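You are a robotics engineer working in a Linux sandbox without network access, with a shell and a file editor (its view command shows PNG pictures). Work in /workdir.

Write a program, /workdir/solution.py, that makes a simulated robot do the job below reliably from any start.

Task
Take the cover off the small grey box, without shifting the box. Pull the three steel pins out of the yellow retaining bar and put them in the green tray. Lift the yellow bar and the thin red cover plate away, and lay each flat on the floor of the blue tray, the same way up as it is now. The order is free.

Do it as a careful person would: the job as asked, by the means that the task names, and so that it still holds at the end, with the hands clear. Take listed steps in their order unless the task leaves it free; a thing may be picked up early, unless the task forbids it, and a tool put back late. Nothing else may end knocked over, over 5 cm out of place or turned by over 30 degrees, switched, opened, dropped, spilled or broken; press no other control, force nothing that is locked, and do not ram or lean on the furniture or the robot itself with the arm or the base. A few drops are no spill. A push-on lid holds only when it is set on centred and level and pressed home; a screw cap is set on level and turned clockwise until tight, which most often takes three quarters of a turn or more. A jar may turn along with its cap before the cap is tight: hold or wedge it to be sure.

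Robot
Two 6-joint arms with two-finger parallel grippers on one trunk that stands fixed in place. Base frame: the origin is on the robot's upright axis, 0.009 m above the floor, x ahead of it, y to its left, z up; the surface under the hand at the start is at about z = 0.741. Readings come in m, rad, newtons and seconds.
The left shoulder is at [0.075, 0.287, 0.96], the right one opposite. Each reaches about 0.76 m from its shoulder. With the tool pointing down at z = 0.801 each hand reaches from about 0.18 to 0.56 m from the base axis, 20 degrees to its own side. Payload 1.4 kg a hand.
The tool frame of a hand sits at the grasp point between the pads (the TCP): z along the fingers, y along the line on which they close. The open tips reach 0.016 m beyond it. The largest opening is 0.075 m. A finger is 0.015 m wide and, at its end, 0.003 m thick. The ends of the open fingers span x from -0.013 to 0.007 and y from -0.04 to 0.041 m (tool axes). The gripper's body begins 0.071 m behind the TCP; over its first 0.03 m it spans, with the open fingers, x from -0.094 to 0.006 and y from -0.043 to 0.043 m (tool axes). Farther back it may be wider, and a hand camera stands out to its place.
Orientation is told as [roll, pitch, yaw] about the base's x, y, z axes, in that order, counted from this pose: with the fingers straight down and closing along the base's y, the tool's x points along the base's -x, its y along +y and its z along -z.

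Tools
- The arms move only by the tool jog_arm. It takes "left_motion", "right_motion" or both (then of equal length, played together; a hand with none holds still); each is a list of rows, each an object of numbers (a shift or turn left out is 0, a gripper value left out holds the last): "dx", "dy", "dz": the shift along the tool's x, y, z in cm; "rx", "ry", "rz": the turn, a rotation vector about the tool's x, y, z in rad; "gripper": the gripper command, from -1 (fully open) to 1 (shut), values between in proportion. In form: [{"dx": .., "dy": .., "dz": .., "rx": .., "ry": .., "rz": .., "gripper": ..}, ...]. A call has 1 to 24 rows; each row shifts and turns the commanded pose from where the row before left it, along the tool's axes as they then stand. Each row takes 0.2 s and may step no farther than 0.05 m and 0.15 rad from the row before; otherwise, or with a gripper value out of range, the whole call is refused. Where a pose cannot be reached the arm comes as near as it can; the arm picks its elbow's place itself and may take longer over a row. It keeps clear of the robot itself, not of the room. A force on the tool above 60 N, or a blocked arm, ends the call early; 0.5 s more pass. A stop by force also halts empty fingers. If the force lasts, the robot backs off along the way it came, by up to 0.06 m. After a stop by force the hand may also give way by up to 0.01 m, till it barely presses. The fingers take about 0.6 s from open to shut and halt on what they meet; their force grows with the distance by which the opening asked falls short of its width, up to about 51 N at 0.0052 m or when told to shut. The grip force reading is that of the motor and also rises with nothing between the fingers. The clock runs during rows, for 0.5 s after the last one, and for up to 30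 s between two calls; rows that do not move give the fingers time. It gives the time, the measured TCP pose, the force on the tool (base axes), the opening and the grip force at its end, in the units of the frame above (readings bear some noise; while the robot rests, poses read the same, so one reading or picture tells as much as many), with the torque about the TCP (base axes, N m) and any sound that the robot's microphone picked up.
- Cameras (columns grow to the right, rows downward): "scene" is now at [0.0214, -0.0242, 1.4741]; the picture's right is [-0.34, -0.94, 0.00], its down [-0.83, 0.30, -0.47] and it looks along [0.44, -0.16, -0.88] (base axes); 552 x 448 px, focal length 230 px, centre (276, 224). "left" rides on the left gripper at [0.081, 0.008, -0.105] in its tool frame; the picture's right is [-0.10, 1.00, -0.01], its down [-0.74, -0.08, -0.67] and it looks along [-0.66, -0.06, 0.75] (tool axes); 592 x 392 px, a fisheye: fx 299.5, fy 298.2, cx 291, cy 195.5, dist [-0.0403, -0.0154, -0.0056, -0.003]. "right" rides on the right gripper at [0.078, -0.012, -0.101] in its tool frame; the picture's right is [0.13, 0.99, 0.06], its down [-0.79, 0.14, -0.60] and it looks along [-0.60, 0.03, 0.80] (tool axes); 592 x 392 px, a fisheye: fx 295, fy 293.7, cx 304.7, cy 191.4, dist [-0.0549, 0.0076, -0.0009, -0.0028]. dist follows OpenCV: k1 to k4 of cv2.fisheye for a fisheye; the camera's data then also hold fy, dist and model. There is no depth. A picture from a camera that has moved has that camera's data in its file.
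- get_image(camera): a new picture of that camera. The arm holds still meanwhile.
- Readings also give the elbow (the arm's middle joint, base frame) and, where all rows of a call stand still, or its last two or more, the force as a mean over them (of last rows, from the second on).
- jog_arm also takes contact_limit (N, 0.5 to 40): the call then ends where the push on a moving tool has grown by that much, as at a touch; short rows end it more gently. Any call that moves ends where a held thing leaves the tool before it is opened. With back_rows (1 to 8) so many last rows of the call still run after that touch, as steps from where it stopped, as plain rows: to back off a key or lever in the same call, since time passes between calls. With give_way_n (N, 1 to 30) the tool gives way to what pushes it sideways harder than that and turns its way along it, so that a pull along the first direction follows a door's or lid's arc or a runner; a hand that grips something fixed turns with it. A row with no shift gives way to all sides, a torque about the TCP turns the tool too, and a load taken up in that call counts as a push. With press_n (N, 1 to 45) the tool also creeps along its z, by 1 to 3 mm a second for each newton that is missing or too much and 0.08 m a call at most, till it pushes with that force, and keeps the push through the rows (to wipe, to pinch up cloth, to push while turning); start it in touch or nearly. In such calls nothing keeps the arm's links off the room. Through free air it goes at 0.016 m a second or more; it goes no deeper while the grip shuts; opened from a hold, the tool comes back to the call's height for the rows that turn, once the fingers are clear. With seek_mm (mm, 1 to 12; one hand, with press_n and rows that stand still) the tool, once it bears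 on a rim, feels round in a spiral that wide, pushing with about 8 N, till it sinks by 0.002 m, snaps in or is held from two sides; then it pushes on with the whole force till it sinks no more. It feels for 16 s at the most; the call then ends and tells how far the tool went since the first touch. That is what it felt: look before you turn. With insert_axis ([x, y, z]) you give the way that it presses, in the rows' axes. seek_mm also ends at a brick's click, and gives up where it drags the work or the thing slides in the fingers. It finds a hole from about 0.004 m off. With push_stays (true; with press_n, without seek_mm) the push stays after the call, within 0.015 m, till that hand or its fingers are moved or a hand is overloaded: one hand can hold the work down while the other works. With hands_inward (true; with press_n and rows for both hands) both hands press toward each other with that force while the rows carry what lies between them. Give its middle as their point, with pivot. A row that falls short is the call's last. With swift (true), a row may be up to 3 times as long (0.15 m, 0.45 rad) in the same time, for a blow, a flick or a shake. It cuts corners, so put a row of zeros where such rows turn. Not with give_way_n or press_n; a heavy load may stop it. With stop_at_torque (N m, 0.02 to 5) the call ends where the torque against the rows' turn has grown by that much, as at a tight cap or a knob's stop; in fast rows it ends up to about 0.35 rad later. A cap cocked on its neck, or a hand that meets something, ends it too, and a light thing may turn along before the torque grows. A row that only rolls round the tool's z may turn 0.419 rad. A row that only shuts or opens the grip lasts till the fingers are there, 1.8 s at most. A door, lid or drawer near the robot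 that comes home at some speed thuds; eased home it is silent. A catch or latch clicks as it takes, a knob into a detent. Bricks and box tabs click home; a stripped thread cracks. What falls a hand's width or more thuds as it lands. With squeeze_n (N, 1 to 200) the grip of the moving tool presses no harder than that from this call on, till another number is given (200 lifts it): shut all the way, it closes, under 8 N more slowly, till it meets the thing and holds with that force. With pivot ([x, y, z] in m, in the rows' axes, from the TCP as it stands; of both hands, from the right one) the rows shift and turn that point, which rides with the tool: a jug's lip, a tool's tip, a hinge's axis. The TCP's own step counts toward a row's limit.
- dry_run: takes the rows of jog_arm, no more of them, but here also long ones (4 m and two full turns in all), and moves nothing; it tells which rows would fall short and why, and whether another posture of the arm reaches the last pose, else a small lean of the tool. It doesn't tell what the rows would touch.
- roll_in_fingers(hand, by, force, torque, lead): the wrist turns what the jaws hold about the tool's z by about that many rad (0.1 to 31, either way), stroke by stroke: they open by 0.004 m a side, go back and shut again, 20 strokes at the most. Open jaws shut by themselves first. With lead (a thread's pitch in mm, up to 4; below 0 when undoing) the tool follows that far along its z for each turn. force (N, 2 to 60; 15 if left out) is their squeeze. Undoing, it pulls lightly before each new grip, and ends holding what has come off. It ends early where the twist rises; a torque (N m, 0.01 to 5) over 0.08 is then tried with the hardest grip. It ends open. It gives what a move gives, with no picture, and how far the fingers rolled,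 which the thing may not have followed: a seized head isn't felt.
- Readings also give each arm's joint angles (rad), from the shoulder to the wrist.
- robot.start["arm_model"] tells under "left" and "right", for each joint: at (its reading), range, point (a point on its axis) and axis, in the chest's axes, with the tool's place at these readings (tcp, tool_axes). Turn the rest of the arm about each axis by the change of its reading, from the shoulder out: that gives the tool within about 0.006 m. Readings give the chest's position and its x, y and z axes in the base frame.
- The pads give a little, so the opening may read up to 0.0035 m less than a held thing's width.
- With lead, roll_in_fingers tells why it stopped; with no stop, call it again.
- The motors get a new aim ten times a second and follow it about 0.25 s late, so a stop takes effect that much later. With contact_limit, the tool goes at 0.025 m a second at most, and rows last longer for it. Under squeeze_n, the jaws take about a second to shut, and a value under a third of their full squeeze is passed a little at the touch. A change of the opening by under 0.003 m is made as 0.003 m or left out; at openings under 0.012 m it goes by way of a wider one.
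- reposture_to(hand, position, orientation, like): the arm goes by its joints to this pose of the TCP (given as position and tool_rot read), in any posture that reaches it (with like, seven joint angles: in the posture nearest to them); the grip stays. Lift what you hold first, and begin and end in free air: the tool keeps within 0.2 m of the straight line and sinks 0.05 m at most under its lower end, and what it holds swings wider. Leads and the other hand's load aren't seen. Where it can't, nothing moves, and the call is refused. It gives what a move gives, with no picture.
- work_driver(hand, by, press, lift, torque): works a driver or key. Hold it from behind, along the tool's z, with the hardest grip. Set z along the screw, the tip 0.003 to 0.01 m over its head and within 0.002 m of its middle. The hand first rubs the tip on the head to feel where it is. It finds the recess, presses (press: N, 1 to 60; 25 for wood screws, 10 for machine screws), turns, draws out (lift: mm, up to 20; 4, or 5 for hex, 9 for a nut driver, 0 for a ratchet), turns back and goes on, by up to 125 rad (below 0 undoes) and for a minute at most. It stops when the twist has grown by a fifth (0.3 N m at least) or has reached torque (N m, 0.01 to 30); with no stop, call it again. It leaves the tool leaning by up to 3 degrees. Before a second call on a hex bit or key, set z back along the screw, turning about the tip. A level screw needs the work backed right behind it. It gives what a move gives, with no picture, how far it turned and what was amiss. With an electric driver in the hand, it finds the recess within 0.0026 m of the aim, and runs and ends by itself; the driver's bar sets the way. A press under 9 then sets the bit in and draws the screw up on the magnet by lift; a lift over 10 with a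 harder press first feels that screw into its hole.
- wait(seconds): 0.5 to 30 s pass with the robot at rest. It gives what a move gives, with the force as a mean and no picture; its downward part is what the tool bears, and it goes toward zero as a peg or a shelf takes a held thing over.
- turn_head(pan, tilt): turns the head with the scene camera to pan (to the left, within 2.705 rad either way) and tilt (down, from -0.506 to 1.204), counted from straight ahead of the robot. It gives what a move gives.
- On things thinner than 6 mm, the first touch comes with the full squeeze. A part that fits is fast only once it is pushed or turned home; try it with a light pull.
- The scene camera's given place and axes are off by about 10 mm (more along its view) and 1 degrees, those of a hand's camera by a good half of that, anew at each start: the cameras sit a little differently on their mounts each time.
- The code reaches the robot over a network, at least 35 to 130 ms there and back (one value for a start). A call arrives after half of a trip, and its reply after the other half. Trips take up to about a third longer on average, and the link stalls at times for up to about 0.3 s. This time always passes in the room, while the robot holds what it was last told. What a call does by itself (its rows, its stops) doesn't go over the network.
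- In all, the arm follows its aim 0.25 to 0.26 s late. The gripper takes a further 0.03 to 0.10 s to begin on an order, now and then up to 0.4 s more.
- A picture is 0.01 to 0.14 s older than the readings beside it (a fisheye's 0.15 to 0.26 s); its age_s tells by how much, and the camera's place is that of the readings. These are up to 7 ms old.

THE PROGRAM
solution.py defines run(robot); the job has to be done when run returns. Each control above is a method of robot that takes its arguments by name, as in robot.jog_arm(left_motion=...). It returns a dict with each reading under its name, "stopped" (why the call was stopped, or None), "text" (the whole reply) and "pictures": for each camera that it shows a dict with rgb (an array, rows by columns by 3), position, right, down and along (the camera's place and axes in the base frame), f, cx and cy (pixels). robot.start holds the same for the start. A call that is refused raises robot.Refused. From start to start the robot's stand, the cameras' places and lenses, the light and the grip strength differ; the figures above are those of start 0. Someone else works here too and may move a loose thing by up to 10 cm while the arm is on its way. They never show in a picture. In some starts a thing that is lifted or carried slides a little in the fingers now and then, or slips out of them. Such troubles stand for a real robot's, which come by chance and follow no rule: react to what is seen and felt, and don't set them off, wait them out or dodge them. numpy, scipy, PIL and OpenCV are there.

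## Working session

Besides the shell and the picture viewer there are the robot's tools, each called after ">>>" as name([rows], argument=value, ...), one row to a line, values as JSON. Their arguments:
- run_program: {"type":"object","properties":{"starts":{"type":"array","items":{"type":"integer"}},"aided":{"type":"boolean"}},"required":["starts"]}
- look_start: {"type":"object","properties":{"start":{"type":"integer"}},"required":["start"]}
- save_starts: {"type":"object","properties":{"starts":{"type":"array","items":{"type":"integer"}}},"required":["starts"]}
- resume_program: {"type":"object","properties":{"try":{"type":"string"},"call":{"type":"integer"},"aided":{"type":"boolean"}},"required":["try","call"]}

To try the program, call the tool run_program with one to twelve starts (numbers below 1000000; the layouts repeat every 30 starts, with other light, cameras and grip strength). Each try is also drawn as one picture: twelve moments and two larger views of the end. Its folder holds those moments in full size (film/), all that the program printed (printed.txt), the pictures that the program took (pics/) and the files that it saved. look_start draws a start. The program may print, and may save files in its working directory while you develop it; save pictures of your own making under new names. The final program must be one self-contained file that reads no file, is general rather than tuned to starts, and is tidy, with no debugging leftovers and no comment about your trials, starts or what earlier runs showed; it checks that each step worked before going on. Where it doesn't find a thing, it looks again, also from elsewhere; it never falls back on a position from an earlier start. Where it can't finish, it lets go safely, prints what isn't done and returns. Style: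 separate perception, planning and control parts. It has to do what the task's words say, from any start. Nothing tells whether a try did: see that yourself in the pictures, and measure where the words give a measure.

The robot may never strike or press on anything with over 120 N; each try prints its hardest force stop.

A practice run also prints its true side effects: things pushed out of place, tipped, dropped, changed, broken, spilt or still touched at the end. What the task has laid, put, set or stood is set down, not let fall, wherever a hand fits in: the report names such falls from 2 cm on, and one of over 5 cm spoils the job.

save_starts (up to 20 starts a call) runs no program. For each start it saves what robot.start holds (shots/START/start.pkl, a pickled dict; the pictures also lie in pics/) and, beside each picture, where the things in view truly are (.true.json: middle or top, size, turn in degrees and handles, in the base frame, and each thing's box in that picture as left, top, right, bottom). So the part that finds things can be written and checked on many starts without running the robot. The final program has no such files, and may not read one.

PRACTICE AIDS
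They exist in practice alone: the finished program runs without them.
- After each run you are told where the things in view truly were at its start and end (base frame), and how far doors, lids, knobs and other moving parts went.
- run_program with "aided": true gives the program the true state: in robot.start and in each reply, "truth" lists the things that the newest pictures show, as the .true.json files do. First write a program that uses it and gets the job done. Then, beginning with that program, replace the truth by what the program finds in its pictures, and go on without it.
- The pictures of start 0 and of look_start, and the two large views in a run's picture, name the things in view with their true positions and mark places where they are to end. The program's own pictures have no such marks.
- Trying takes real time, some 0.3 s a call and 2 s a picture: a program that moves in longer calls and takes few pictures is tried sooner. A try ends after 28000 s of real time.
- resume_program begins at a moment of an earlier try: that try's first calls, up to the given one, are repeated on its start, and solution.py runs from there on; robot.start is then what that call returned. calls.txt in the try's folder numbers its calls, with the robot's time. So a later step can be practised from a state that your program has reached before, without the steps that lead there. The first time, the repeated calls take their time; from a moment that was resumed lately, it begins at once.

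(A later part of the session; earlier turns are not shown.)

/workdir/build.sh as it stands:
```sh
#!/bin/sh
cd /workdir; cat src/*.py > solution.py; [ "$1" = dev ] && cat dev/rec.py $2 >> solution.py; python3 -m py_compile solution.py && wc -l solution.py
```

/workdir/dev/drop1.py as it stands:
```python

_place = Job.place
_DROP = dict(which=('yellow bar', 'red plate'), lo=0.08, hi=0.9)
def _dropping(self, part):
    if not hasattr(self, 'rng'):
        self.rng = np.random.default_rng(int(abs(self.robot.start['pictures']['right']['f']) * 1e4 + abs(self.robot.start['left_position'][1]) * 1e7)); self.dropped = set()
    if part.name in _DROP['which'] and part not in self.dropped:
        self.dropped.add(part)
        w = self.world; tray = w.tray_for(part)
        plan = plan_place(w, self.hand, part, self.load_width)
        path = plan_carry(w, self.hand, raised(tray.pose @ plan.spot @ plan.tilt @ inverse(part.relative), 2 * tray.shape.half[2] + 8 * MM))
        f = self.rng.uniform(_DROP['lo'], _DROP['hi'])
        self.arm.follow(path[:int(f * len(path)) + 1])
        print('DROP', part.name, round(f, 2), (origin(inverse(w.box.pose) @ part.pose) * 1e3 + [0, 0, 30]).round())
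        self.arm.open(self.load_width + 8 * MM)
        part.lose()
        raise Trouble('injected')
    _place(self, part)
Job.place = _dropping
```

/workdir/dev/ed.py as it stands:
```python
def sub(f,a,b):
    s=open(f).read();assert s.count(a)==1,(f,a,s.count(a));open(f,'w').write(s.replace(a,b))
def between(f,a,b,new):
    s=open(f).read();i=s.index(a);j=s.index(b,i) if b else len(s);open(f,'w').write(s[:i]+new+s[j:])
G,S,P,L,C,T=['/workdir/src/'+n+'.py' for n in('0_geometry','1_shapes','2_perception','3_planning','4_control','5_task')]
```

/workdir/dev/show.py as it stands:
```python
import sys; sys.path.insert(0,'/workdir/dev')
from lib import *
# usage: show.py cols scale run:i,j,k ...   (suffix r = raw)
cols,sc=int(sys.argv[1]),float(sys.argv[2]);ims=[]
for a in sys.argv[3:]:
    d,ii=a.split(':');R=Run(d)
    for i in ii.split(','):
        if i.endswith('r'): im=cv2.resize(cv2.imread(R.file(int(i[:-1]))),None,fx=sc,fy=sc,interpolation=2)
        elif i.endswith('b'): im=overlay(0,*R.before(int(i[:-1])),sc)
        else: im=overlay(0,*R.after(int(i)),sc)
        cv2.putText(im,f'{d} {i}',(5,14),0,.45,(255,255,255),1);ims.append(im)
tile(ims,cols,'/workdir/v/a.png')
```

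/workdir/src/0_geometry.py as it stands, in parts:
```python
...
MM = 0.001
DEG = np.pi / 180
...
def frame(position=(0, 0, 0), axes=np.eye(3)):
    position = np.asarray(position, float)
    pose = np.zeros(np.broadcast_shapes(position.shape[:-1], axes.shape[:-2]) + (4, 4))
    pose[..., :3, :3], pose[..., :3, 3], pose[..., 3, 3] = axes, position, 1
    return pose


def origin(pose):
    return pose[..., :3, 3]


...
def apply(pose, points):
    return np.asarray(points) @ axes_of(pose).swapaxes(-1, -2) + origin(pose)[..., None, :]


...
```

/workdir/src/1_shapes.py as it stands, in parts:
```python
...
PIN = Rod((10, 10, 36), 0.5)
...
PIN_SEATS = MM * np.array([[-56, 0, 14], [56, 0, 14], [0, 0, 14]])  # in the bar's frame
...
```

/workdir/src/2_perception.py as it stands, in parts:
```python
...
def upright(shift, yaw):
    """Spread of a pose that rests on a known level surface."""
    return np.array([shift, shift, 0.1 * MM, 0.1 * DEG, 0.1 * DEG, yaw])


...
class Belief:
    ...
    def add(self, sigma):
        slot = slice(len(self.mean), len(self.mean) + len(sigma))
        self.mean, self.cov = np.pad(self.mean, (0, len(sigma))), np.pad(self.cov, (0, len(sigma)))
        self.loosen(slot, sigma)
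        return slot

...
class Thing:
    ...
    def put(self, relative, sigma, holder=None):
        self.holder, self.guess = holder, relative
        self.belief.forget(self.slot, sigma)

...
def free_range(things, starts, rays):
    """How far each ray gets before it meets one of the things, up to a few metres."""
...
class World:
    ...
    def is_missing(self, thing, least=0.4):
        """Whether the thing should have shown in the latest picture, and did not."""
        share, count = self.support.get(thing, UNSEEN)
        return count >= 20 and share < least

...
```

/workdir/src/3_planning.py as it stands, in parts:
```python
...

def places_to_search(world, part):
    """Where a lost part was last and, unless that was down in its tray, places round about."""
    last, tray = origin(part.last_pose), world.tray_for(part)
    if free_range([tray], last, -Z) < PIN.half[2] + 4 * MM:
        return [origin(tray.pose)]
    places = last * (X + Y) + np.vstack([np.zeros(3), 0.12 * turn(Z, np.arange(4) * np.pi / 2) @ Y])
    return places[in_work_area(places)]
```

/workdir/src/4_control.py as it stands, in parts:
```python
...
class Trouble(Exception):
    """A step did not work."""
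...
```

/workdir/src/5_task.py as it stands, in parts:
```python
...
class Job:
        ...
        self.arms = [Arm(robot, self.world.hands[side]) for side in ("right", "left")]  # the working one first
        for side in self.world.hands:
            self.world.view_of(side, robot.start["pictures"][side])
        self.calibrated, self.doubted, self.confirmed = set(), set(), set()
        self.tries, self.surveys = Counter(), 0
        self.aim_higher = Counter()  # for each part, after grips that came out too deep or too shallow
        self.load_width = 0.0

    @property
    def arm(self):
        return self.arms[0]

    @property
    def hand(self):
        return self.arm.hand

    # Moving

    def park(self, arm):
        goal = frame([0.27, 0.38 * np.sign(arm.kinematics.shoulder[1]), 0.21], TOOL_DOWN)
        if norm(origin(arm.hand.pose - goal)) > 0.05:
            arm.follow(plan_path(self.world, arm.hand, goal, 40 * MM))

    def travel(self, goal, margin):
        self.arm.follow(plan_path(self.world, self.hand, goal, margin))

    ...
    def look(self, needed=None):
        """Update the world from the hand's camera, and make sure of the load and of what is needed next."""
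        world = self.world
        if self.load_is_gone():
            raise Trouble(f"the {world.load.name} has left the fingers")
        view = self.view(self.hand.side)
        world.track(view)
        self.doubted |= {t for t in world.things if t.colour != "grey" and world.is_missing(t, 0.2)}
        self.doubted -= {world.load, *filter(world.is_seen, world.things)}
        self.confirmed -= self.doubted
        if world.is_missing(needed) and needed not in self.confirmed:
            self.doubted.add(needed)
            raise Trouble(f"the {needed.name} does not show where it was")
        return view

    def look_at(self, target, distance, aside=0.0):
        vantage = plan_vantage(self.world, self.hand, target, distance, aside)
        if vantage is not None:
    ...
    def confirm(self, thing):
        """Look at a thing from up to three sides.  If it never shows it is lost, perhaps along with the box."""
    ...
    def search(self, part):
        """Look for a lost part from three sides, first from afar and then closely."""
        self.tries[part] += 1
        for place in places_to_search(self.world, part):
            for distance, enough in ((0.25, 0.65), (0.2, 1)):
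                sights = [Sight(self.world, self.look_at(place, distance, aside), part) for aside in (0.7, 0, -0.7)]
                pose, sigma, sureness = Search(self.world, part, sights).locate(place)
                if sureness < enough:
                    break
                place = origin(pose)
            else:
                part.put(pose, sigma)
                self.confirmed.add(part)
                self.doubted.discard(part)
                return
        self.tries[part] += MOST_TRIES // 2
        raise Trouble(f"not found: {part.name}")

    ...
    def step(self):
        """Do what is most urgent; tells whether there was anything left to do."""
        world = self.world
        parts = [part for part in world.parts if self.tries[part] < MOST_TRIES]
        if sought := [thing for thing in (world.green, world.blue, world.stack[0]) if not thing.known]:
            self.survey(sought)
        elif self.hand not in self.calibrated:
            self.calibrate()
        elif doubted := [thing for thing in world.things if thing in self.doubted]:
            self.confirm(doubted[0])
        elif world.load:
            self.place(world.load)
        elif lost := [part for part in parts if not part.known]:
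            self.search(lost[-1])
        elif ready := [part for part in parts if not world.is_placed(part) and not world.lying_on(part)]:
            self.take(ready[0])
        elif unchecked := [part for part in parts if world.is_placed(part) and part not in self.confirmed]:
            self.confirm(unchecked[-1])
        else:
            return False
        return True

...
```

```bash
cd /workdir && sed -n 76,125p runs/018_start42/log.txt | cut -c1-200
```

```text
[199 t340] PRINT Trouble: not found: pin 3
[206 t354] look 57 ['search', 'look_at', 'look']  | gre:1.00/90 blu:1.00/100 gre:1.00/84 red:1.00/31 yel:0.98/146 pin1:0.91/46 pin2:0.95/42
[209 t359] look 58 ['search', 'look_at', 'look']  | gre:1.00/125 blu:0.99/106 gre:1.00/99 red:1.00/58 yel:0.88/152 pin1:0.89/55 pin2:0.94/49
[212 t364] look 59 ['search', 'look_at', 'look']  | gre:1.00/160 blu:1.00/80 gre:1.00/82 red:1.00/32 yel:0.96/148 pin1:0.89/66 pin2:0.93/58
[212 t364] LOCATE pin 3 [401.   11.3   5. ] yaw 45 tilt 90 sure 0.7 cpu 2.6 []
[216 t374] look 60 ['search', 'look_at', 'look']  | gre:1.00/106 blu:- gre:1.00/133 red:1.00/60 yel:0.98/152 pin1:0.93/54 pin2:0.90/48
[219 t379] look 61 ['search', 'look_at', 'look']  | gre:1.00/123 blu:1.00/79 gre:1.00/43 red:1.00/6 yel:0.98/60 pin1:0.91/54 pin2:0.92/48
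[222 t384] look 62 ['search', 'look_at', 'look']  | gre:1.00/143 blu:1.00/45 gre:1.00/62 red:1.00/27 yel:0.96/96 pin1:0.88/60 pin2:0.94/52
[222 t384] LOCATE pin 3 [369.   45.2   5. ] yaw 42 tilt 90 sure 0.7 cpu 2.5 []
[225 t393] look 63 ['search', 'look_at', 'look']  | gre:1.00/137 blu:1.00/20 gre:1.00/91 red:0.99/80 yel:0.95/116 pin1:0.92/63 pin2:0.91/57
[228 t398] look 64 ['search', 'look_at', 'look']  | gre:0.99/158 blu:1.00/29 gre:0.99/92 red:1.00/38 yel:0.96/134 pin1:0.91/77 pin2:0.92/66
[232 t404] look 65 ['search', 'look_at', 'look']  | gre:1.00/138 blu:1.00/51 gre:0.99/86 red:0.97/30 yel:0.97/122 pin1:0.61/76 pin2:0.83/69
[232 t404] LOCATE pin 3 [400.3 196.    5. ] yaw -46 tilt 90 sure 1.0 cpu 2.5 []
[235 t412] look 66 ['search', 'look_at', 'look']  | gre:1.00/92 blu:- gre:- red:- yel:- pin1:- pin2:0.79/48
[238 t417] look 67 ['search', 'look_at', 'look']  | gre:1.00/92 blu:- gre:- red:- yel:- pin1:0.76/37 pin2:0.92/66
[241 t422] look 68 ['search', 'look_at', 'look']  | gre:1.00/111 blu:- gre:1.00/38 red:1.00/16 yel:0.96/50 pin1:0.92/63 pin2:0.97/58
[241 t422] LOCATE pin 3 [412.8 211.5   5. ] yaw -46 tilt 90 sure 1.0 cpu 2.4 []
[241 t422] plan_pick pin 3 right cost 3.51 w 10/30 lean 35/35 head 44/43 grip [-0.  14.6  4.8] spot [ 16.  -24.   -3.5] yaw -90 tilt 0 q3 0.71/1.43 cpu 0.1
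[245 t433] look 69 ['pick', 'approach', 'look']  | gre:1.00/97 blu:- gre:- red:- yel:- pin1:- pin2:0.90/97 pin3:0.43/87
[248 t437] look 70 ['pick', 'approach', 'look'] MISSING pin 3 | gre:1.00/77 blu:- gre:- red:- yel:- pin1:- pin2:0.89/101 pin3:0.13/92
[249 t440] shut [(0.0007, 0.0)]
[250 t440] look 71 ['take', 'pick', 'look']  | gre:1.00/77 blu:- gre:- red:- yel:- pin1:- pin2:0.94/101 pin3:0.52/29
[250 t440] PRINT Trouble: the fingers have no good hold on the pin 3
[260 t457] look 72 ['confirm', 'look_at', 'look']  | gre:1.00/93 blu:- gre:- red:- yel:- pin1:0.80/51 pin2:0.91/69 pin3:0.68/57
[260 t457] plan_pick pin 3 right cost 3.50 w 10/30 lean 35/35 head 44/43 grip [ 0.  14.6  4.8] spot [ 16.  -24.   -3.5] yaw -90 tilt 0 q3 0.72/1.42 cpu 0.1
[264 t466] look 73 ['pick', 'approach', 'look']  | gre:1.00/98 blu:- gre:- red:- yel:- pin1:- pin2:0.96/99 pin3:0.49/89
[269 t472] look 74 ['pick', 'approach', 'look'] MISSING pin 3 | gre:1.00/76 blu:- gre:- red:- yel:- pin1:- pin2:0.92/101 pin3:0.29/92
[270 t475] shut [(0.0, 0.1)]
[271 t475] look 75 ['take', 'pick', 'look']  | gre:1.00/76 blu:- gre:- red:- yel:- pin1:- pin2:0.89/101 pin3:0.50/24
[271 t475] PRINT Trouble: the fingers have no good hold on the pin 3
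[281 t492] look 76 ['confirm', 'look_at', 'look']  | gre:1.00/94 blu:- gre:- red:- yel:- pin1:0.88/64 pin2:0.94/69 pin3:0.53/57
[284 t497] look 77 ['confirm', 'look_at', 'look'] MISSING pin 3 | gre:1.00/104 blu:- gre:- red:- yel:- pin1:- pin2:0.84/70 pin3:0.04/57
[287 t502] look 78 ['confirm', 'look_at', 'look']  | gre:1.00/104 blu:- gre:1.00/36 red:1.00/14 yel:0.93/46 pin1:0.92/61 pin2:0.95/57 pin3:0.77/57
[287 t502] plan_pick pin 3 right cost 3.49 w 10/30 lean 35/35 head 44/43 grip [ 0.  14.6  4.8] spot [ 16.  -24.   -3.5] yaw -90 tilt 0 q3 0.72/1.43 cpu 0.1
[291 t512] look 79 ['pick', 'approach', 'look']  | gre:1.00/84 blu:- gre:- red:- yel:- pin1:- pin2:0.80/95 pin3:0.44/87
[296 t518] look 80 ['pick', 'approach', 'look'] MISSING pin 3 | gre:1.00/77 blu:- gre:- red:- yel:- pin1:- pin2:0.90/101 pin3:0.39/92
[301 t524] look 81 ['pick', 'approach', 'look'] MISSING pin 3 | gre:1.00/77 blu:- gre:- red:- yel:- pin1:- pin2:0.90/103 pin3:0.25/92
[312 t537] look 82 ['pick', 'approach', 'look'] MISSING pin 3 | gre:1.00/77 blu:- gre:- red:- yel:- pin1:- pin2:0.92/103 pin3:0.25/92
[313 t540] shut [(0.0, 0.1)]
[314 t540] look 83 ['take', 'pick', 'look'] MISSING pin 3 | gre:1.00/77 blu:- gre:- red:- yel:- pin1:- pin2:0.93/103 pin3:0.30/23
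[314 t540] PRINT Trouble: the fingers have no good hold on the pin 3
[324 t557] look 84 ['confirm', 'look_at', 'look']  | gre:1.00/94 blu:- gre:- red:- yel:- pin1:0.86/58 pin2:0.91/69 pin3:0.47/57
[327 t561] look 85 ['confirm', 'look_at', 'look'] MISSING pin 3 | gre:1.00/98 blu:- gre:- red:- yel:- pin1:- pin2:0.84/58 pin3:0.04/57
[330 t567] look 86 ['confirm', 'look_at', 'look']  | gre:1.00/106 blu:- gre:1.00/37 red:1.00/13 yel:0.93/46 pin1:0.95/61 pin2:0.84/57 pin3:0.81/57
[330 t567] plan_pick yellow bar right cost 5.32 w 25/45 lean 30/30 head 43/-2 grip [-3.7  0.  13.4] spot [-6.  0.  5.] yaw -45 tilt 0 q3 1.23/0.84 cpu 1.0
[334 t577] look 87 ['pick', 'approach', 'look'] MISSING pin 3 | gre:1.00/140 blu:1.00/98 gre:0.98/166 red:1.00/74 yel:0.97/162 pin1:0.92/61 pin2:0.94/54 pin3:0.03/40
[337 t581] look 88 ['pick', 'approach', 'look']  | gre:0.93/149 blu:0.99/107 gre:0.99/135 red:1.00/60 yel:0.94/162 pin1:0.97/66 pin2:0.89/57 pin3:0.42/40
[342 t587] look 89 ['pick', 'approach', 'look'] MISSING pin 3 | gre:0.85/150 blu:0.99/103 gre:0.98/126 red:1.00/63 yel:0.95/164 pin1:0.92/66 pin2:0.90/58 pin3:0.33/40
[343 t590] shut [(0.0245, 25.8)]
[344 t590] look 90 ['take', 'pick', 'look'] MISSING pin 3 | gre:0.93/150 blu:0.99/103 gre:1.00/143 red:1.00/46 yel:0.93/86 pin1:0.92/66 pin2:0.97/58 pin3:0.33/40
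```

```bash
cd /workdir && python3 - <<'E'
import sys; sys.path.insert(0,'dev')
from ed import *
sub(T,'''        self.confirmed -= self.doubted
        if world.is_missing(needed) and needed not in self.confirmed:
            self.doubted.add(needed)
            raise Trouble(f"the {needed.name} does not show where it was")
        return view
''','''        if world.is_missing(needed) and needed not in self.confirmed:
            self.doubted.add(needed)
        self.confirmed -= self.doubted
        if needed and self.in_doubt:
            raise Trouble(f"the {self.in_doubt[0].name} does not show where it was")
        return view
''')
sub(T,'''    # Moving
''','''    @property
    def in_doubt(self):
        return [thing for thing in self.world.things if thing in self.doubted]

    # Moving
''')
sub(T,'''        elif doubted := [thing for thing in world.things if thing in self.doubted]:
            self.confirm(doubted[0])
''','''        elif self.in_doubt:
            self.confirm(self.in_doubt[0])
''')
sub(T,'''        self.tries[part] += 1
        for place in places_to_search(self.world, part):
''','''        self.tries[part] += 1
        places = places_to_search(self.world, part)
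        for seat in seats_to_search(self.world, part):
            part.put(frame(seat), upright(MM, DEG), self.world.bar)
            self.confirm(part)
            if part.known:
                return
        for place in places:
''')
sub(L,'''def places_to_search(world, part):''','''def seats_to_search(world, part):
    """The vacant seats in the bar, if the lost part is a pin that was last over the bar."""
    if part.shape is not PIN or not world.bar.known or free_range([world.bar], origin(part.last_pose), -Z) > 1:
        return []
    pins = [pin for pin in world.pins if pin.known]
    return PIN_SEATS[free_range(pins, apply(world.bar.pose, PIN_SEATS), Z) > 1]


def places_to_search(world, part):''')
E
sed -e "s/which=('yellow bar', 'red plate'), lo=0.08, hi=0.9/which=('pin 1', 'pin 3'), lo=0.0, hi=0.9/" dev/drop1.py > dev/drop2.py; ./build.sh dev dev/drop2.py
```

```text
1798 solution.py
```

>>> run_program(starts=[43,44,45,46,47,48], aided=true)

```text
start 43: the program ran to its end; ended at 901 s after 483 calls; force stops 0; side effects: bolt was pushed out of place; dowel was dropped, not set down; dowel pin was let fall 8 cm into its place; picture: runs/019_start43/film.png
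truly, at the start (base frame, m): dowel pin middle [0.525, 0.04, 0.831], turned -130.0 degrees; pass tray top [0.389, 0.081, 0.749], turned -40.0 degrees; dowel pin middle [0.489, -0.003, 0.831], turned -130.0 degrees; dowel pin middle [0.453, -0.046, 0.831], turned -130.0 degrees; dowel pin holder middle [0.489, -0.003, 0.817], turned -130.0 degrees; workpiece tray top [0.612, -0.105, 0.749], turned -130.0 degrees; blank plate middle [0.489, -0.003, 0.807], turned -130.0 degrees; controller module middle [0.489, -0.003, 0.775], turned -40.0 degrees; pass tray middle [0.389, 0.081, 0.757], turned -40.0 degrees; cap screw middle [0.52, 0.241, 0.752], turned -153.0 degrees; workpiece tray middle [0.612, -0.105, 0.752], turned -130.0 degrees
truly, at the end (base frame, m): dowel pin middle [0.373, 0.062, 0.767], turned -130.0 degrees; pass tray top [0.389, 0.081, 0.749], turned -40.0 degrees; dowel pin middle [0.442, 0.054, 0.763], turned -125.0 degrees; dowel pin middle [0.43, -0.017, 0.763], turned -130.0 degrees; dowel pin holder middle [0.611, -0.107, 0.757], turned -175.0 degrees; workpiece tray top [0.612, -0.105, 0.749], turned -130.0 degrees; blank plate middle [0.607, -0.055, 0.751], turned -130.0 degrees; controller module middle [0.489, -0.002, 0.775], turned -40.0 degrees; cap screw middle [0.41, 0.093, 0.756], turned -130.0 degrees; pass tray middle [0.389, 0.081, 0.757], turned -40.0 degrees
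DROP pin 1 0.27 [-48.  37. 103.]
Trouble: injected
Trouble: not found: pin 1
Trouble: not found: pin 1
DROP pin 3 0.64 [12. 76. 57.]
Trouble: injected
Trouble: stopped in row 3 (left hand): the held thing left the tool; the commanded pose is now the measured one
Not done: the pin 1 was not seen lying properly in the green tray.

start 44: the program ran to its end; ended at 533 s after 322 calls; force stops 0; side effects: none; picture: runs/019_start44/film.png
truly, at the start (base frame, m): pass tray top [0.393, 0.048, 0.749], turned -48.0 degrees; dowel pin middle [0.439, -0.086, 0.831], turned -138.0 degrees; dowel pin holder middle [0.481, -0.048, 0.817], turned -138.0 degrees; workpiece tray top [0.589, -0.166, 0.749], turned -138.0 degrees; blank plate middle [0.481, -0.048, 0.807], turned -138.0 degrees; controller module middle [0.481, -0.048, 0.775], turned -48.0 degrees; pass tray middle [0.393, 0.048, 0.758], turned -48.0 degrees; cap screw middle [0.63, 0.188, 0.752], turned 168.0 degrees; workpiece tray middle [0.589, -0.166, 0.752], turned -138.0 degrees
truly, at the end (base frame, m): dowel pin middle [0.422, 0.063, 0.767], turned -138.0 degrees; pass tray top [0.393, 0.048, 0.749], turned -48.0 degrees; dowel pin middle [0.373, -0.002, 0.767], turned -168.0 degrees; dowel pin middle [0.369, 0.039, 0.767], turned -137.0 degrees; dowel pin holder middle [0.585, -0.171, 0.757], turned 177.0 degrees; workpiece tray top [0.589, -0.166, 0.749], turned -138.0 degrees; blank plate middle [0.591, -0.117, 0.751], turned -138.0 degrees; controller module middle [0.481, -0.048, 0.775], turned -48.0 degrees; pass tray middle [0.393, 0.048, 0.758], turned -48.0 degrees; workpiece tray middle [0.589, -0.166, 0.752], turned -138.0 degrees
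DROP pin 1 0.09 [-55.  10. 110.]
Trouble: injected
DROP pin 3 0.03 [ -3.  -0. 112.]
Trouble: injected
Trouble: not found: pin 1
Trouble: not found: pin 1
Not done: the pin 1 was not seen lying properly in the green tray.

start 45: the program ran to its end; ended at 861 s after 488 calls; force stops 0; side effects: dowel was dropped, not set down; dowel pin was let fall 6 cm into its place; picture: runs/019_start45/film.png
truly, at the start (base frame, m): dowel pin middle [0.514, 0.025, 0.839], turned -95.0 degrees; pass tray top [0.379, -0.02, 0.757], turned -5.0 degrees; dowel pin middle [0.509, -0.031, 0.839], turned -95.0 degrees; dowel pin middle [0.504, -0.087, 0.839], turned -95.0 degrees; dowel pin holder middle [0.509, -0.031, 0.825], turned -95.0 degrees; workpiece tray top [0.668, -0.044, 0.757], turned -95.0 degrees; blank plate middle [0.509, -0.031, 0.815], turned -95.0 degrees; controller module middle [0.509, -0.031, 0.783], turned -5.0 degrees; pass tray middle [0.379, -0.02, 0.766], turned -5.0 degrees; cap screw middle [0.466, 0.157, 0.76], turned -56.0 degrees; workpiece tray middle [0.668, -0.044, 0.76], turned -95.0 degrees
truly, at the end (base frame, m): dowel pin middle [0.374, 0.013, 0.775], turned -96.0 degrees; pass tray top [0.379, -0.02, 0.757], turned -5.0 degrees; dowel pin middle [0.47, -0.037, 0.771], turned -94.0 degrees; dowel pin middle [0.387, -0.048, 0.775], turned -92.0 degrees; dowel pin holder middle [0.667, -0.051, 0.765], turned -140.0 degrees; workpiece tray top [0.668, -0.044, 0.757], turned -95.0 degrees; blank plate middle [0.643, -0.005, 0.759], turned -124.0 degrees; controller module middle [0.509, -0.031, 0.783], turned -5.0 degrees; cap screw middle [0.466, 0.157, 0.76], turned -56.0 degrees; pass tray middle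 [0.379, -0.02, 0.766], turned -5.0 degrees
DROP pin 1 0.88 [-25. 121.  57.]
Trouble: injected
DROP pin 3 0.2 [-10.  38.  97.]
Trouble: injected
Trouble: the fingers have no good hold on the pin 3
Trouble: the fingers have no good hold on the pin 3
Trouble: the fingers have no good hold on the pin 3
Trouble: the fingers have no good hold on the pin 3
Trouble: the fingers have no good hold on the pin 3
Trouble: the fingers have no good hold on the pin 3
Trouble: the fingers have no good hold on the pin 3
Trouble: the fingers have no good hold on the pin 3
Trouble: the fingers have no good hold on the pin 3
Not done: the pin 3 was not seen lying properly in the green tray.

start 46: the program ran to its end; ended at 801 s after 439 calls; force stops 0; side effects: dowel was dropped, not set down; dowel pin was let fall 5 cm into its place; picture: runs/019_start46/film.png
truly, at the start (base frame, m): dowel pin middle [0.534, 0.061, 0.845], turned -129.0 degrees; pass tray top [0.398, 0.098, 0.763], turned -39.0 degrees; dowel pin middle [0.499, 0.017, 0.845], turned -129.0 degrees; dowel pin holder middle [0.499, 0.017, 0.831], turned -129.0 degrees; workpiece tray top [0.624, -0.083, 0.763], turned -129.0 degrees; blank plate middle [0.499, 0.017, 0.821], turned -129.0 degrees; controller module middle [0.499, 0.017, 0.789], turned -39.0 degrees; pass tray middle [0.398, 0.098, 0.771], turned -39.0 degrees; workpiece tray middle [0.624, -0.083, 0.766], turned -129.0 degrees
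truly, at the end (base frame, m): dowel pin middle [0.381, 0.081, 0.781], turned -129.0 degrees; pass tray top [0.398, 0.098, 0.763], turned -39.0 degrees; dowel pin middle [0.414, 0.119, 0.781], turned -126.0 degrees; dowel pin middle [0.434, 0.01, 0.777], turned -129.0 degrees; dowel pin holder middle [0.622, -0.086, 0.771], turned -173.0 degrees; workpiece tray top [0.624, -0.083, 0.763], turned -129.0 degrees; blank plate middle [0.617, -0.035, 0.765], turned -128.0 degrees; controller module middle [0.499, 0.017, 0.789], turned -39.0 degrees; pass tray middle [0.398, 0.098, 0.771], turned -39.0 degrees; cap screw middle [0.643, 0.254, 0.766], turned -70.0 degrees
DROP pin 1 0.42 [-46.  48.  76.]
Trouble: injected
Trouble: not found: pin 1
Trouble: not found: pin 1
DROP pin 3 0.3 [ 7. 44. 96.]
Trouble: injected
Not done: the pin 1 was not seen lying properly in the green tray.

start 47: the program ran to its end; ended at 622 s after 346 calls; force stops 0; side effects: dowel pin was let fall 3 cm into its place; picture: runs/019_start47/film.png
truly, at the start (base frame, m): dowel pin middle [0.519, 0.031, 0.827], turned -136.0 degrees; pass tray top [0.388, 0.084, 0.745], turned -46.0 degrees; dowel pin middle [0.479, -0.009, 0.827], turned -136.0 degrees; dowel pin middle [0.438, -0.048, 0.827], turned -136.0 degrees; dowel pin holder middle [0.479, -0.009, 0.813], turned -136.0 degrees; workpiece tray top [0.59, -0.123, 0.745], turned -136.0 degrees; blank plate middle [0.479, -0.009, 0.803], turned -136.0 degrees; controller module middle [0.479, -0.009, 0.771], turned -46.0 degrees; pass tray middle [0.388, 0.084, 0.754], turned -46.0 degrees; workpiece tray middle [0.59, -0.123, 0.748], turned -136.0 degrees
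truly, at the end (base frame, m): dowel pin middle [0.406, 0.103, 0.763], turned -136.0 degrees; pass tray top [0.388, 0.084, 0.745], turned -46.0 degrees; dowel pin middle [0.387, -0.07, 0.746], turned 134.0 degrees; dowel pin middle [0.383, 0.052, 0.763], turned -135.0 degrees; dowel pin holder middle [0.586, -0.128, 0.753], turned 179.0 degrees; workpiece tray top [0.59, -0.123, 0.745], turned -136.0 degrees; blank plate middle [0.589, -0.074, 0.747], turned -136.0 degrees; controller module middle [0.479, -0.009, 0.771], turned -46.0 degrees; pass tray middle [0.388, 0.084, 0.754], turned -46.0 degrees; cap screw middle [0.615, 0.196, 0.749], turned -153.0 degrees
DROP pin 1 0.77 [-28. 110.  58.]
Trouble: injected
DROP pin 3 0.14 [ -8.  21. 109.]
Trouble: injected
Trouble: not found: pin 3
Trouble: not found: pin 3
Not done: the pin 3 was not seen lying properly in the green tray.

start 48: the program ran to its end; ended at 810 s after 487 calls; force stops 0; side effects: none; picture: runs/019_start48/film.png
truly, at the start (base frame, m): dowel pin middle [0.541, 0.016, 0.829], turned -136.0 degrees; pass tray top [0.411, 0.072, 0.747], turned -46.0 degrees; dowel pin middle [0.46, -0.061, 0.829], turned -136.0 degrees; dowel pin holder middle [0.501, -0.022, 0.815], turned -136.0 degrees; workpiece tray top [0.611, -0.138, 0.747], turned -136.0 degrees; blank plate middle [0.501, -0.022, 0.805], turned -136.0 degrees; controller module middle [0.501, -0.022, 0.773], turned -46.0 degrees; pass tray middle [0.411, 0.072, 0.755], turned -46.0 degrees; cap screw middle [0.584, 0.223, 0.75], turned -90.0 degrees; workpiece tray middle [0.611, -0.138, 0.75], turned -136.0 degrees
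truly, at the end (base frame, m): dowel pin middle [0.417, 0.09, 0.765], turned -142.0 degrees; pass tray top [0.399, 0.074, 0.747], turned -54.0 degrees; dowel pin middle [0.432, 0.069, 0.751], turned -53.0 degrees; dowel pin middle [0.373, 0.057, 0.751], turned -144.0 degrees; dowel pin holder middle [0.613, -0.136, 0.755], turned -176.0 degrees; workpiece tray top [0.611, -0.138, 0.747], turned -136.0 degrees; blank plate middle [0.611, -0.19, 0.749], turned -136.0 degrees; controller module middle [0.512, -0.026, 0.773], turned -42.0 degrees; pass tray middle [0.399, 0.074, 0.755], turned -54.0 degrees; cap screw middle [0.584, 0.223, 0.75], turned -90.0 degrees
DROP pin 1 0.62 [-37.  81.  57.]
Trouble: injected
Trouble: the fingers did not get round the pin 1
Trouble: the green tray does not show where it was
DROP pin 3 0.57 [-31.  76.  54.]
Trouble: injected
Done: the pins are in the green tray, and the bar and the plate lie flat in the blue tray.
```

```bash
cd /workdir && for s in 43 44 46 47; do echo == $s; grep -B1 "LOCATE\|DROP\|Trouble: [^i]" runs/019_start$s/log.txt | grep -v "^--" | sed -e 's/\[.search.*//' -e 's/cpu.*//' | paste -sd' ' | sed -e 's/\[[0-9]* t[0-9]*\] look/\nlook/g' | sed -e 's/\[[0-9]* t[0-9]*\]//g' | cut -c1-170 | head -14; done
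```

```text
== 43
 plan_place pin 1 right cost 0.35 w 10/10 lean 0/1 head 140/140 grip [-0.1 -2.  16.9] spot [-24.    0.    9.5] yaw 0 tilt 0 q3 1.11/1.11   PRINT DROP pin 1 0.27 [-48.  37
look 13   LOCATE pin 1 [ 517.5 -110.9    5. ] yaw -39 tilt 90 sure 0.7  
look 16   LOCATE pin 1 [ 519.7 -130.     5. ] yaw 50 tilt 90 sure 0.8  
look 19   LOCATE pin 1 [350.9 185.    5. ] yaw 141 tilt 90 sure 0.7  
look 22   LOCATE pin 1 [355.4 193.4   5. ] yaw -40 tilt 90 sure 0.9  
look 25   LOCATE pin 1 [317.5  43.9   5. ] yaw 50 tilt 90 sure 0.8  
look 28   LOCATE pin 1 [206.5  10.4   5. ] yaw -39 tilt 90 sure 0.6  
look 31   LOCATE pin 1 [ 518.9 -131.1    5. ] yaw -131 tilt 90 sure 0.8  
look 34   LOCATE pin 1 [ 519.5 -130.3    5. ] yaw -130 tilt 90 sure 0.9  
look 37   LOCATE pin 1 [ 517.6 -110.6    5. ] yaw -41 tilt 90 sure 0.8  
look 40   LOCATE pin 1 [ 519.6 -130.3    5. ] yaw 51 tilt 90 sure 0.9   PRINT Trouble: not found: pin 1 
look 43   LOCATE pin 1 [ 517.3 -109.8    5. ] yaw -39 tilt 90 sure 0.6  
look 46   LOCATE pin 1 [347.2 181.6   5. ] yaw 140 tilt 90 sure 0.9  
look 49   LOCATE pin 1 [354.9 193.7   5. ] yaw 138 tilt 90 sure 0.9  
== 44
 plan_place pin 1 right cost 0.31 w 10/10 lean 0/1 head 133/132 grip [ 0.1 -1.1 18. ] spot [-24.    0.    9.5] yaw 0 tilt 0 q3 1.34/1.25   PRINT DROP pin 1 0.09 [-55.  10
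look 73   LOCATE pin 1 [372.4  38.7  22.4] yaw -108 tilt 0 sure 1.1  
look 76   LOCATE pin 1 [284.7  79.1   5. ] yaw 132 tilt 90 sure 0.6   PRINT Trouble: not found: pin 1 
look 79   LOCATE pin 1 [372.4  39.   22.4] yaw 175 tilt 0 sure 1.0  
look 82   LOCATE pin 1 [285.3  79.6   5. ] yaw -49 tilt 90 sure 0.7   PRINT Trouble: not found: pin 1
== 46
 plan_place pin 1 right cost 0.45 w 10/10 lean 0/1 head 141/141 grip [ 1.  -2.1 19.2] spot [-32.    0.    9.5] yaw 0 tilt 0 q3 0.80/0.95   PRINT DROP pin 1 0.42 [-46.  48
look 13   LOCATE pin 1 [437.8   7.6  18. ] yaw -82 tilt 0 sure 0.9  
look 16   LOCATE pin 1 [381.5  18.1   5. ] yaw 52 tilt 90 sure 0.7  
look 19   LOCATE pin 1 [388.9 238.4   5. ] yaw 142 tilt 90 sure 0.6  
look 22   LOCATE pin 1 [328.6  59.2   5. ] yaw -130 tilt 90 sure 0.9  
look 25   LOCATE pin 1 [328.7  59.5   5. ] yaw -129 tilt 90 sure 0.6  
look 28   LOCATE pin 1 [437.2   7.6  18. ] yaw -43 tilt 0 sure 1.0  
look 31   LOCATE pin 1 [532.1 -89.4   5. ] yaw 141 tilt 90 sure 0.8  
look 34   LOCATE pin 1 [437.1   6.6  18. ] yaw -33 tilt 0 sure 0.9  
look 37   LOCATE pin 1 [531.2 -90.    5. ] yaw -40 tilt 90 sure 0.8   PRINT Trouble: not found: pin 1 
look 40   LOCATE pin 1 [437.    7.8  18. ] yaw 89 tilt 0 sure 0.8  
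look 43   LOCATE pin 1 [531.2 -90.    5. ] yaw -39 tilt 90 sure 0.9  
look 46   LOCATE pin 1 [387.7 237.8   5. ] yaw -39 tilt 90 sure 0.6  
look 49   LOCATE pin 1 [331.7  56.7   5. ] yaw -128 tilt 90 sure 0.8  
== 47
 plan_place pin 1 right cost 0.36 w 10/10 lean 0/1 head -46/-46 grip [ 0.1  1.  17.5] spot [-24.    0.    9.5] yaw 0 tilt 0 q3 1.17/1.19   PRINT DROP pin 1 0.77 [-28. 110
look 13   LOCATE pin 1 [382.8  50.1  22.3] yaw 60 tilt 0 sure 1.0  
look 16   LOCATE pin 1 [382.5  50.4  22.3] yaw 64 tilt 0 sure 1.1   plan_place pin 3 right cost 0.66 w 10/10 lean 0/1 head 149/149 grip [ 1.3 -1.9 16.5] spot [-40.   16. 
look 32   LOCATE pin 3 [459.9   3.4  78.2] yaw -139 tilt 0 sure 0.5  
look 35   LOCATE pin 3 [484.2  22.    5. ] yaw -46 tilt 90 sure 0.6  
look 38   LOCATE pin 3 [326.2  40.7   5. ] yaw -135 tilt 90 sure 0.8  
look 41   LOCATE pin 3 [354.   12.3   5. ] yaw -136 tilt 90 sure 0.8  
look 44   LOCATE pin 3 [ 509.6 -157.     5. ] yaw 43 tilt 90 sure 0.7  
look 47   LOCATE pin 3 [ 492.4 -138.5    5. ] yaw 43 tilt 90 sure 0.9  
look 50   LOCATE pin 3 [458.6  -1.5  82.5] yaw 150 tilt 0 sure 0.8  
look 53   LOCATE pin 3 [460.2   3.5  78.2] yaw -141 tilt 0 sure 0.6   PRINT Trouble: not found: pin 3 
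look 56   LOCATE pin 3 [460.7   3.9  78.2] yaw 45 tilt 0 sure 0.6  
look 59   LOCATE pin 3 [471.3   9.9   5. ] yaw 134 tilt 90 sure 0.6  
look 62   LOCATE pin 3 [348.   18.1   5. ] yaw -136 tilt 90 sure 0.8  
```

```bash
cd /workdir && OMP_NUM_THREADS=1 python3 dev/show.py 3 1.1 019_start43:11r,12r,13r 019_start46:11r,12r,13r 019_start46:14r,15r,16r
```

```text
(no output)
```

View /workdir/v/a.png

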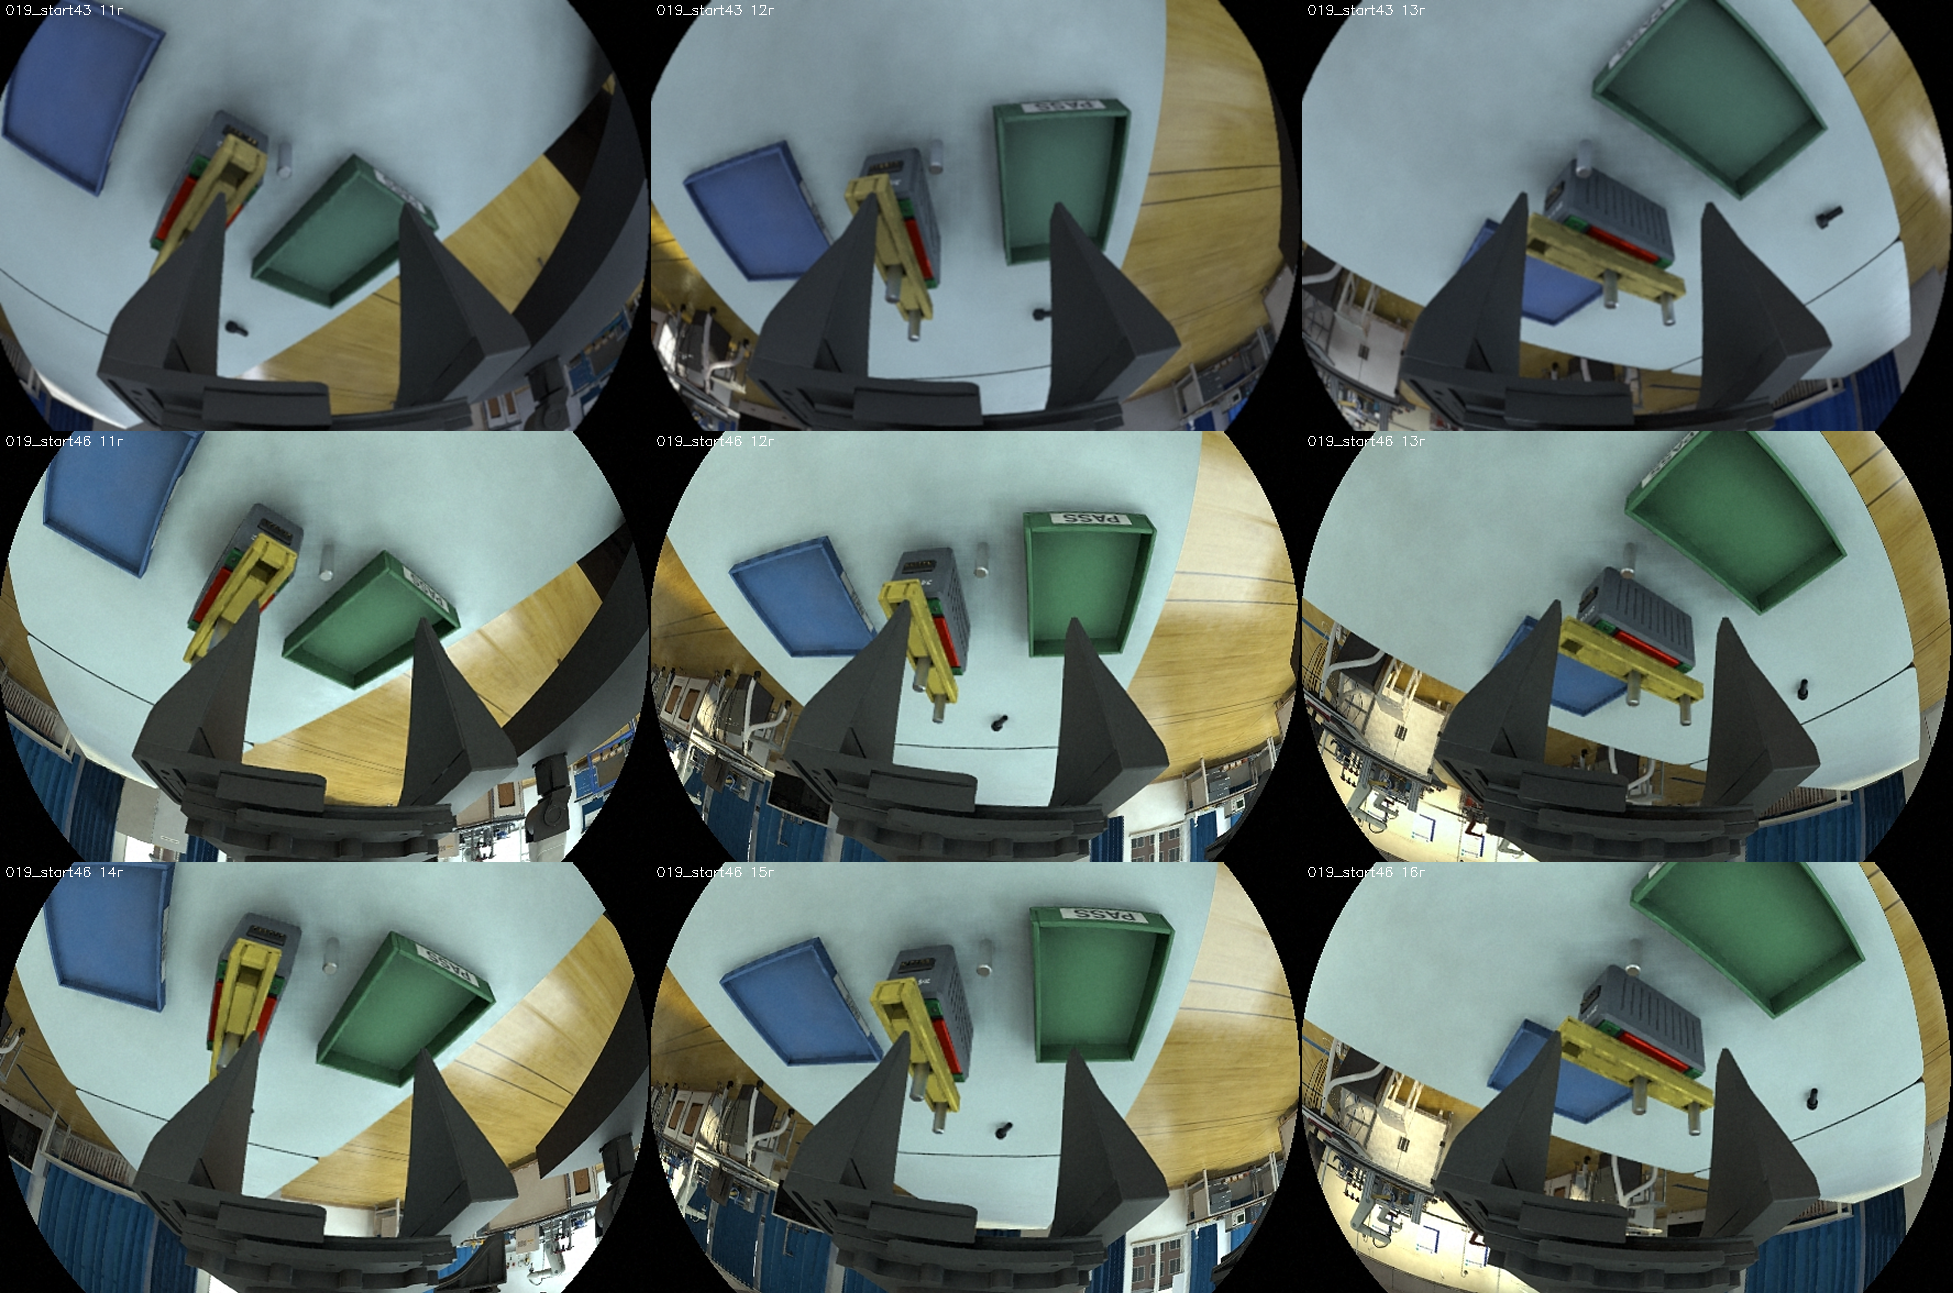

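```bash
cd /workdir && for s in 45 48; do echo == $s; grep "LOCATE\|DROP\|Trouble: [^i]\|plan_pick\|shut\|SHIFT" runs/019_start$s/log.txt | sed -e 's/cpu.*//' | cut -c1-170 | sed -n 3,20p; done; echo == 43;  grep "LOCATE\|DROP\|Trouble: [^i]\|plan_pick\|shut\|SHIFT" runs/019_start43/log.txt | sed -e 's/cpu.*//' | cut -c1-170 | grep -A14 "DROP pin 3"; echo == 44; sed -n 12,22p runs/019_start44/log.txt | cut -c1-200
```

```text
== 45
[38 t64] PRINT DROP pin 1 0.88 [-25. 121.  57.]
[54 t91] LOCATE pin 1 [386.5 -54.7  22.3] yaw 8 tilt 0 sure 1.6 
[64 t112] LOCATE pin 1 [386.5 -54.   22.3] yaw -56 tilt 0 sure 1.6 
[64 t112] plan_pick pin 2 right cost 1.67 w 10/30 lean 30/30 head 40/40 grip [-2.3  2.3 18.4] spot [32.   8.   9.5] yaw 0 tilt 0 q3 1.00/1.89 
[73 t131] shut [(0.009, 36.8)]
[96 t162] plan_pick pin 3 right cost 1.67 w 10/30 lean 20/20 head 25/25 grip [-1.3  2.2 18.4] spot [-48.   24.    9.5] yaw 0 tilt 0 q3 0.91/2.01 
[107 t181] shut [(0.0087, 33.6)]
[113 t189] PRINT DROP pin 3 0.2 [-10.  38.  97.]
[127 t213] LOCATE pin 3 [475.8 -60.3   5. ] yaw 23 tilt 90 sure 0.7 
[136 t232] LOCATE pin 3 [477.5 -65.9   5. ] yaw 25 tilt 90 sure 0.7 
[145 t250] LOCATE pin 3 [459.3 129.1   5. ] yaw 22 tilt 90 sure 0.6 
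[155 t270] LOCATE pin 3 [274.3 -95.3   5. ] yaw 175 tilt 90 sure 1.1 
[164 t290] LOCATE pin 3 [279.6  -5.8   5. ] yaw -5 tilt 90 sure 1.2 
[164 t290] plan_pick pin 3 right cost 1.43 w 36/56 lean 0/0 head -5/-5 grip [ 0.8 13.5  0. ] spot [-24.   24.   -3.5] yaw -90 tilt 0 q3 1.69/1.52 
[173 t311] shut [(0.0, 7.9)]
[174 t311] PRINT Trouble: the fingers have no good hold on the pin 3
[200 t359] LOCATE pin 3 [ 272.2 -103.7    5. ] yaw -7 tilt 90 sure 1.0 
[209 t378] LOCATE pin 3 [ 269.6 -132.     5. ] yaw -5 tilt 90 sure 1.2 
== 48
[37 t60] PRINT DROP pin 1 0.62 [-37.  81.  57.]
[56 t93] LOCATE pin 1 [427.4 -17.4   5. ] yaw -173 tilt 90 sure 1.2 
[65 t112] LOCATE pin 1 [427.3 -16.7   5. ] yaw 7 tilt 90 sure 1.1 
[65 t112] plan_pick pin 1 right cost 3.24 w 10/18 lean 0/0 head 97/133 grip [ 0.  13.5 -3.9] spot [-32.    0.   -3.5] yaw -0 tilt 0 q3 1.20/1.20 
[138 t219] PRINT Trouble: the fingers did not get round the pin 1
[145 t232] plan_pick pin 1 right cost 5.02 w 10/18 lean 0/0 head 97/133 grip [-0.  13.5 -6.9] spot [-32.    0.   -3.5] yaw -0 tilt 0 q3 1.16/1.21 
[149 t242] SHIFTED hand 67 287
[149 t242] SHIFTED ['yellow bar'] 67 188
[180 t285] PRINT Trouble: the green tray does not show where it was
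[189 t303] SHIFTED ['green tray'] 212 383
[192 t311] SHIFTED hand 207 270
[192 t311] SHIFTED ['yellow bar'] 207 390
[207 t339] SHIFTED ['green tray'] 59 94
[207 t339] SHIFTED ['blue tray'] 59 99
[210 t346] plan_pick pin 1 right cost 2.23 w 10/30 lean 0/0 head 98/128 grip [ 0.  13.5 -3.9] spot [-32.    0.   -3.5] yaw -0 tilt 0 q3 1.17/1.18 
[221 t366] shut [(0.0087, 38.2)]
[239 t389] plan_pick pin 2 right cost 1.56 w 10/30 lean 30/30 head 33/23 grip [-3.1  0.8 18.4] spot [24.   0.   9.5] yaw 0 tilt 0 q3 1.01/1.43 
[249 t409] shut [(0.009, 36.0)]
== 43
[287 t557] PRINT DROP pin 3 0.64 [12. 76. 57.]
[304 t585] LOCATE pin 3 [344.4 176.5   5. ] yaw -44 tilt 90 sure 0.7 
[313 t604] LOCATE pin 3 [405.2 253.7   5. ] yaw -40 tilt 90 sure 0.8 
[322 t622] LOCATE pin 3 [522.3 239.9   5. ] yaw 23 tilt 90 sure 1.1 
[325 t622] LOCATE pin 3 [523.8 241.9   5. ] yaw 40 tilt 90 sure 1.8 
[325 t622] plan_pick pin 3 right NONE
[325 t622] plan_pick pin 3 left cost 1.12 w 10/30 lean 5/5 head -50/-10 grip [ 0.  14.   0.2] spot [24.   0.  -3.5] yaw 30 tilt 0 q3 1.12/1.57 
[338 t656] plan_pick pin 3 left cost 1.12 w 10/30 lean 5/5 head -50/-10 grip [ 0.  14.   0.2] spot [24.   0.  -3.5] yaw 30 tilt 0 q3 1.14/1.60 
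[351 t677] shut [(0.0086, 30.4)]
[352 t678] PRINT Trouble: stopped in row 3 (left hand): the held thing left the tool; the commanded pose is now the measured one
[358 t692] plan_pick pin 3 left cost 1.12 w 10/30 lean 5/5 head -52/-10 grip [ 0.  14.   0.2] spot [24.   0.  -3.5] yaw 30 tilt 0 q3 1.16/1.60 
[366 t707] shut [(0.0086, 35.7)]
[385 t735] plan_pick yellow bar left NONE
[385 t735] plan_pick yellow bar right cost 5.00 w 25/45 lean 30/30 head 50/10 grip [-3.7  0.  13.4] spot [0. 0. 5.] yaw -40 tilt 0 q3 1.37/0.88 
[387 t744] plan_pick yellow bar right cost 5.00 w 25/45 lean 30/30 head 50/10 grip [-3.7  0.  13.4] spot [0. 0. 5.] yaw -40 tilt 0 q3 1.37/0.88 
== 44
[34 t56] PRINT DROP pin 1 0.09 [-55.  10. 110.]
[35 t57] PRINT Trouble: injected
[44 t72] look 10 ['confirm', 'look_at', 'look']  | gre:1.00/98 blu:0.99/95 gre:1.00/102 red:1.00/46 yel:0.97/107 pin1:0.74/39 pin2:0.86/29 pin3:0.62/34
[44 t72] plan_pick pin 1 right cost 0.72 w 10/30 lean 0/0 head 132/132 grip [-0.  -1.9 17. ] spot [-24.    0.    9.5] yaw 0 tilt 0 q3 1.40/1.26 cpu 0.2
[49 t83] look 11 ['pick', 'approach', 'look'] MISSING pin 1 | gre:1.00/89 blu:1.00/46 gre:0.97/79 red:1.00/36 yel:1.00/119 pin1:0.17/58 pin2:0.82/45 pin3:0.85/55
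[52 t87] look 12 ['pick', 'approach', 'look']  | gre:0.99/85 blu:0.98/48 gre:0.98/90 red:1.00/40 yel:0.99/119 pin1:0.45/66 pin2:0.90/50 pin3:0.90/60
[53 t90] shut [(0.0086, 34.0)]
[54 t90] look 13 ['take', 'pick', 'look']  | gre:0.98/49 blu:0.98/48 gre:0.97/90 red:1.00/40 yel:1.00/112 pin1:0.25/4 pin2:0.86/50 pin3:0.87/60
[57 t94] look 14 ['take', 'pick', 'look'] MISSING pin 1 | gre:1.00/51 blu:0.98/46 gre:0.95/79 red:1.00/35 yel:1.00/121 pin1:0.38/21 pin2:0.84/45 pin3:0.76/55
[57 t94] plan_place pin 1 right cost 0.31 w 10/10 lean 0/0 head 132/132 grip [-0.1 -2.9 18.5] spot [-24.    0.    9.5] yaw 0 tilt 0 q3 1.34/1.27 cpu 0.0
[60 t100] look 15 ['_dropping', 'place', 'look'] MISSING pin 1 | gre:1.00/184 blu:- gre:- red:- yel:- pin1:0.00/21 pin2:- pin3:-
```

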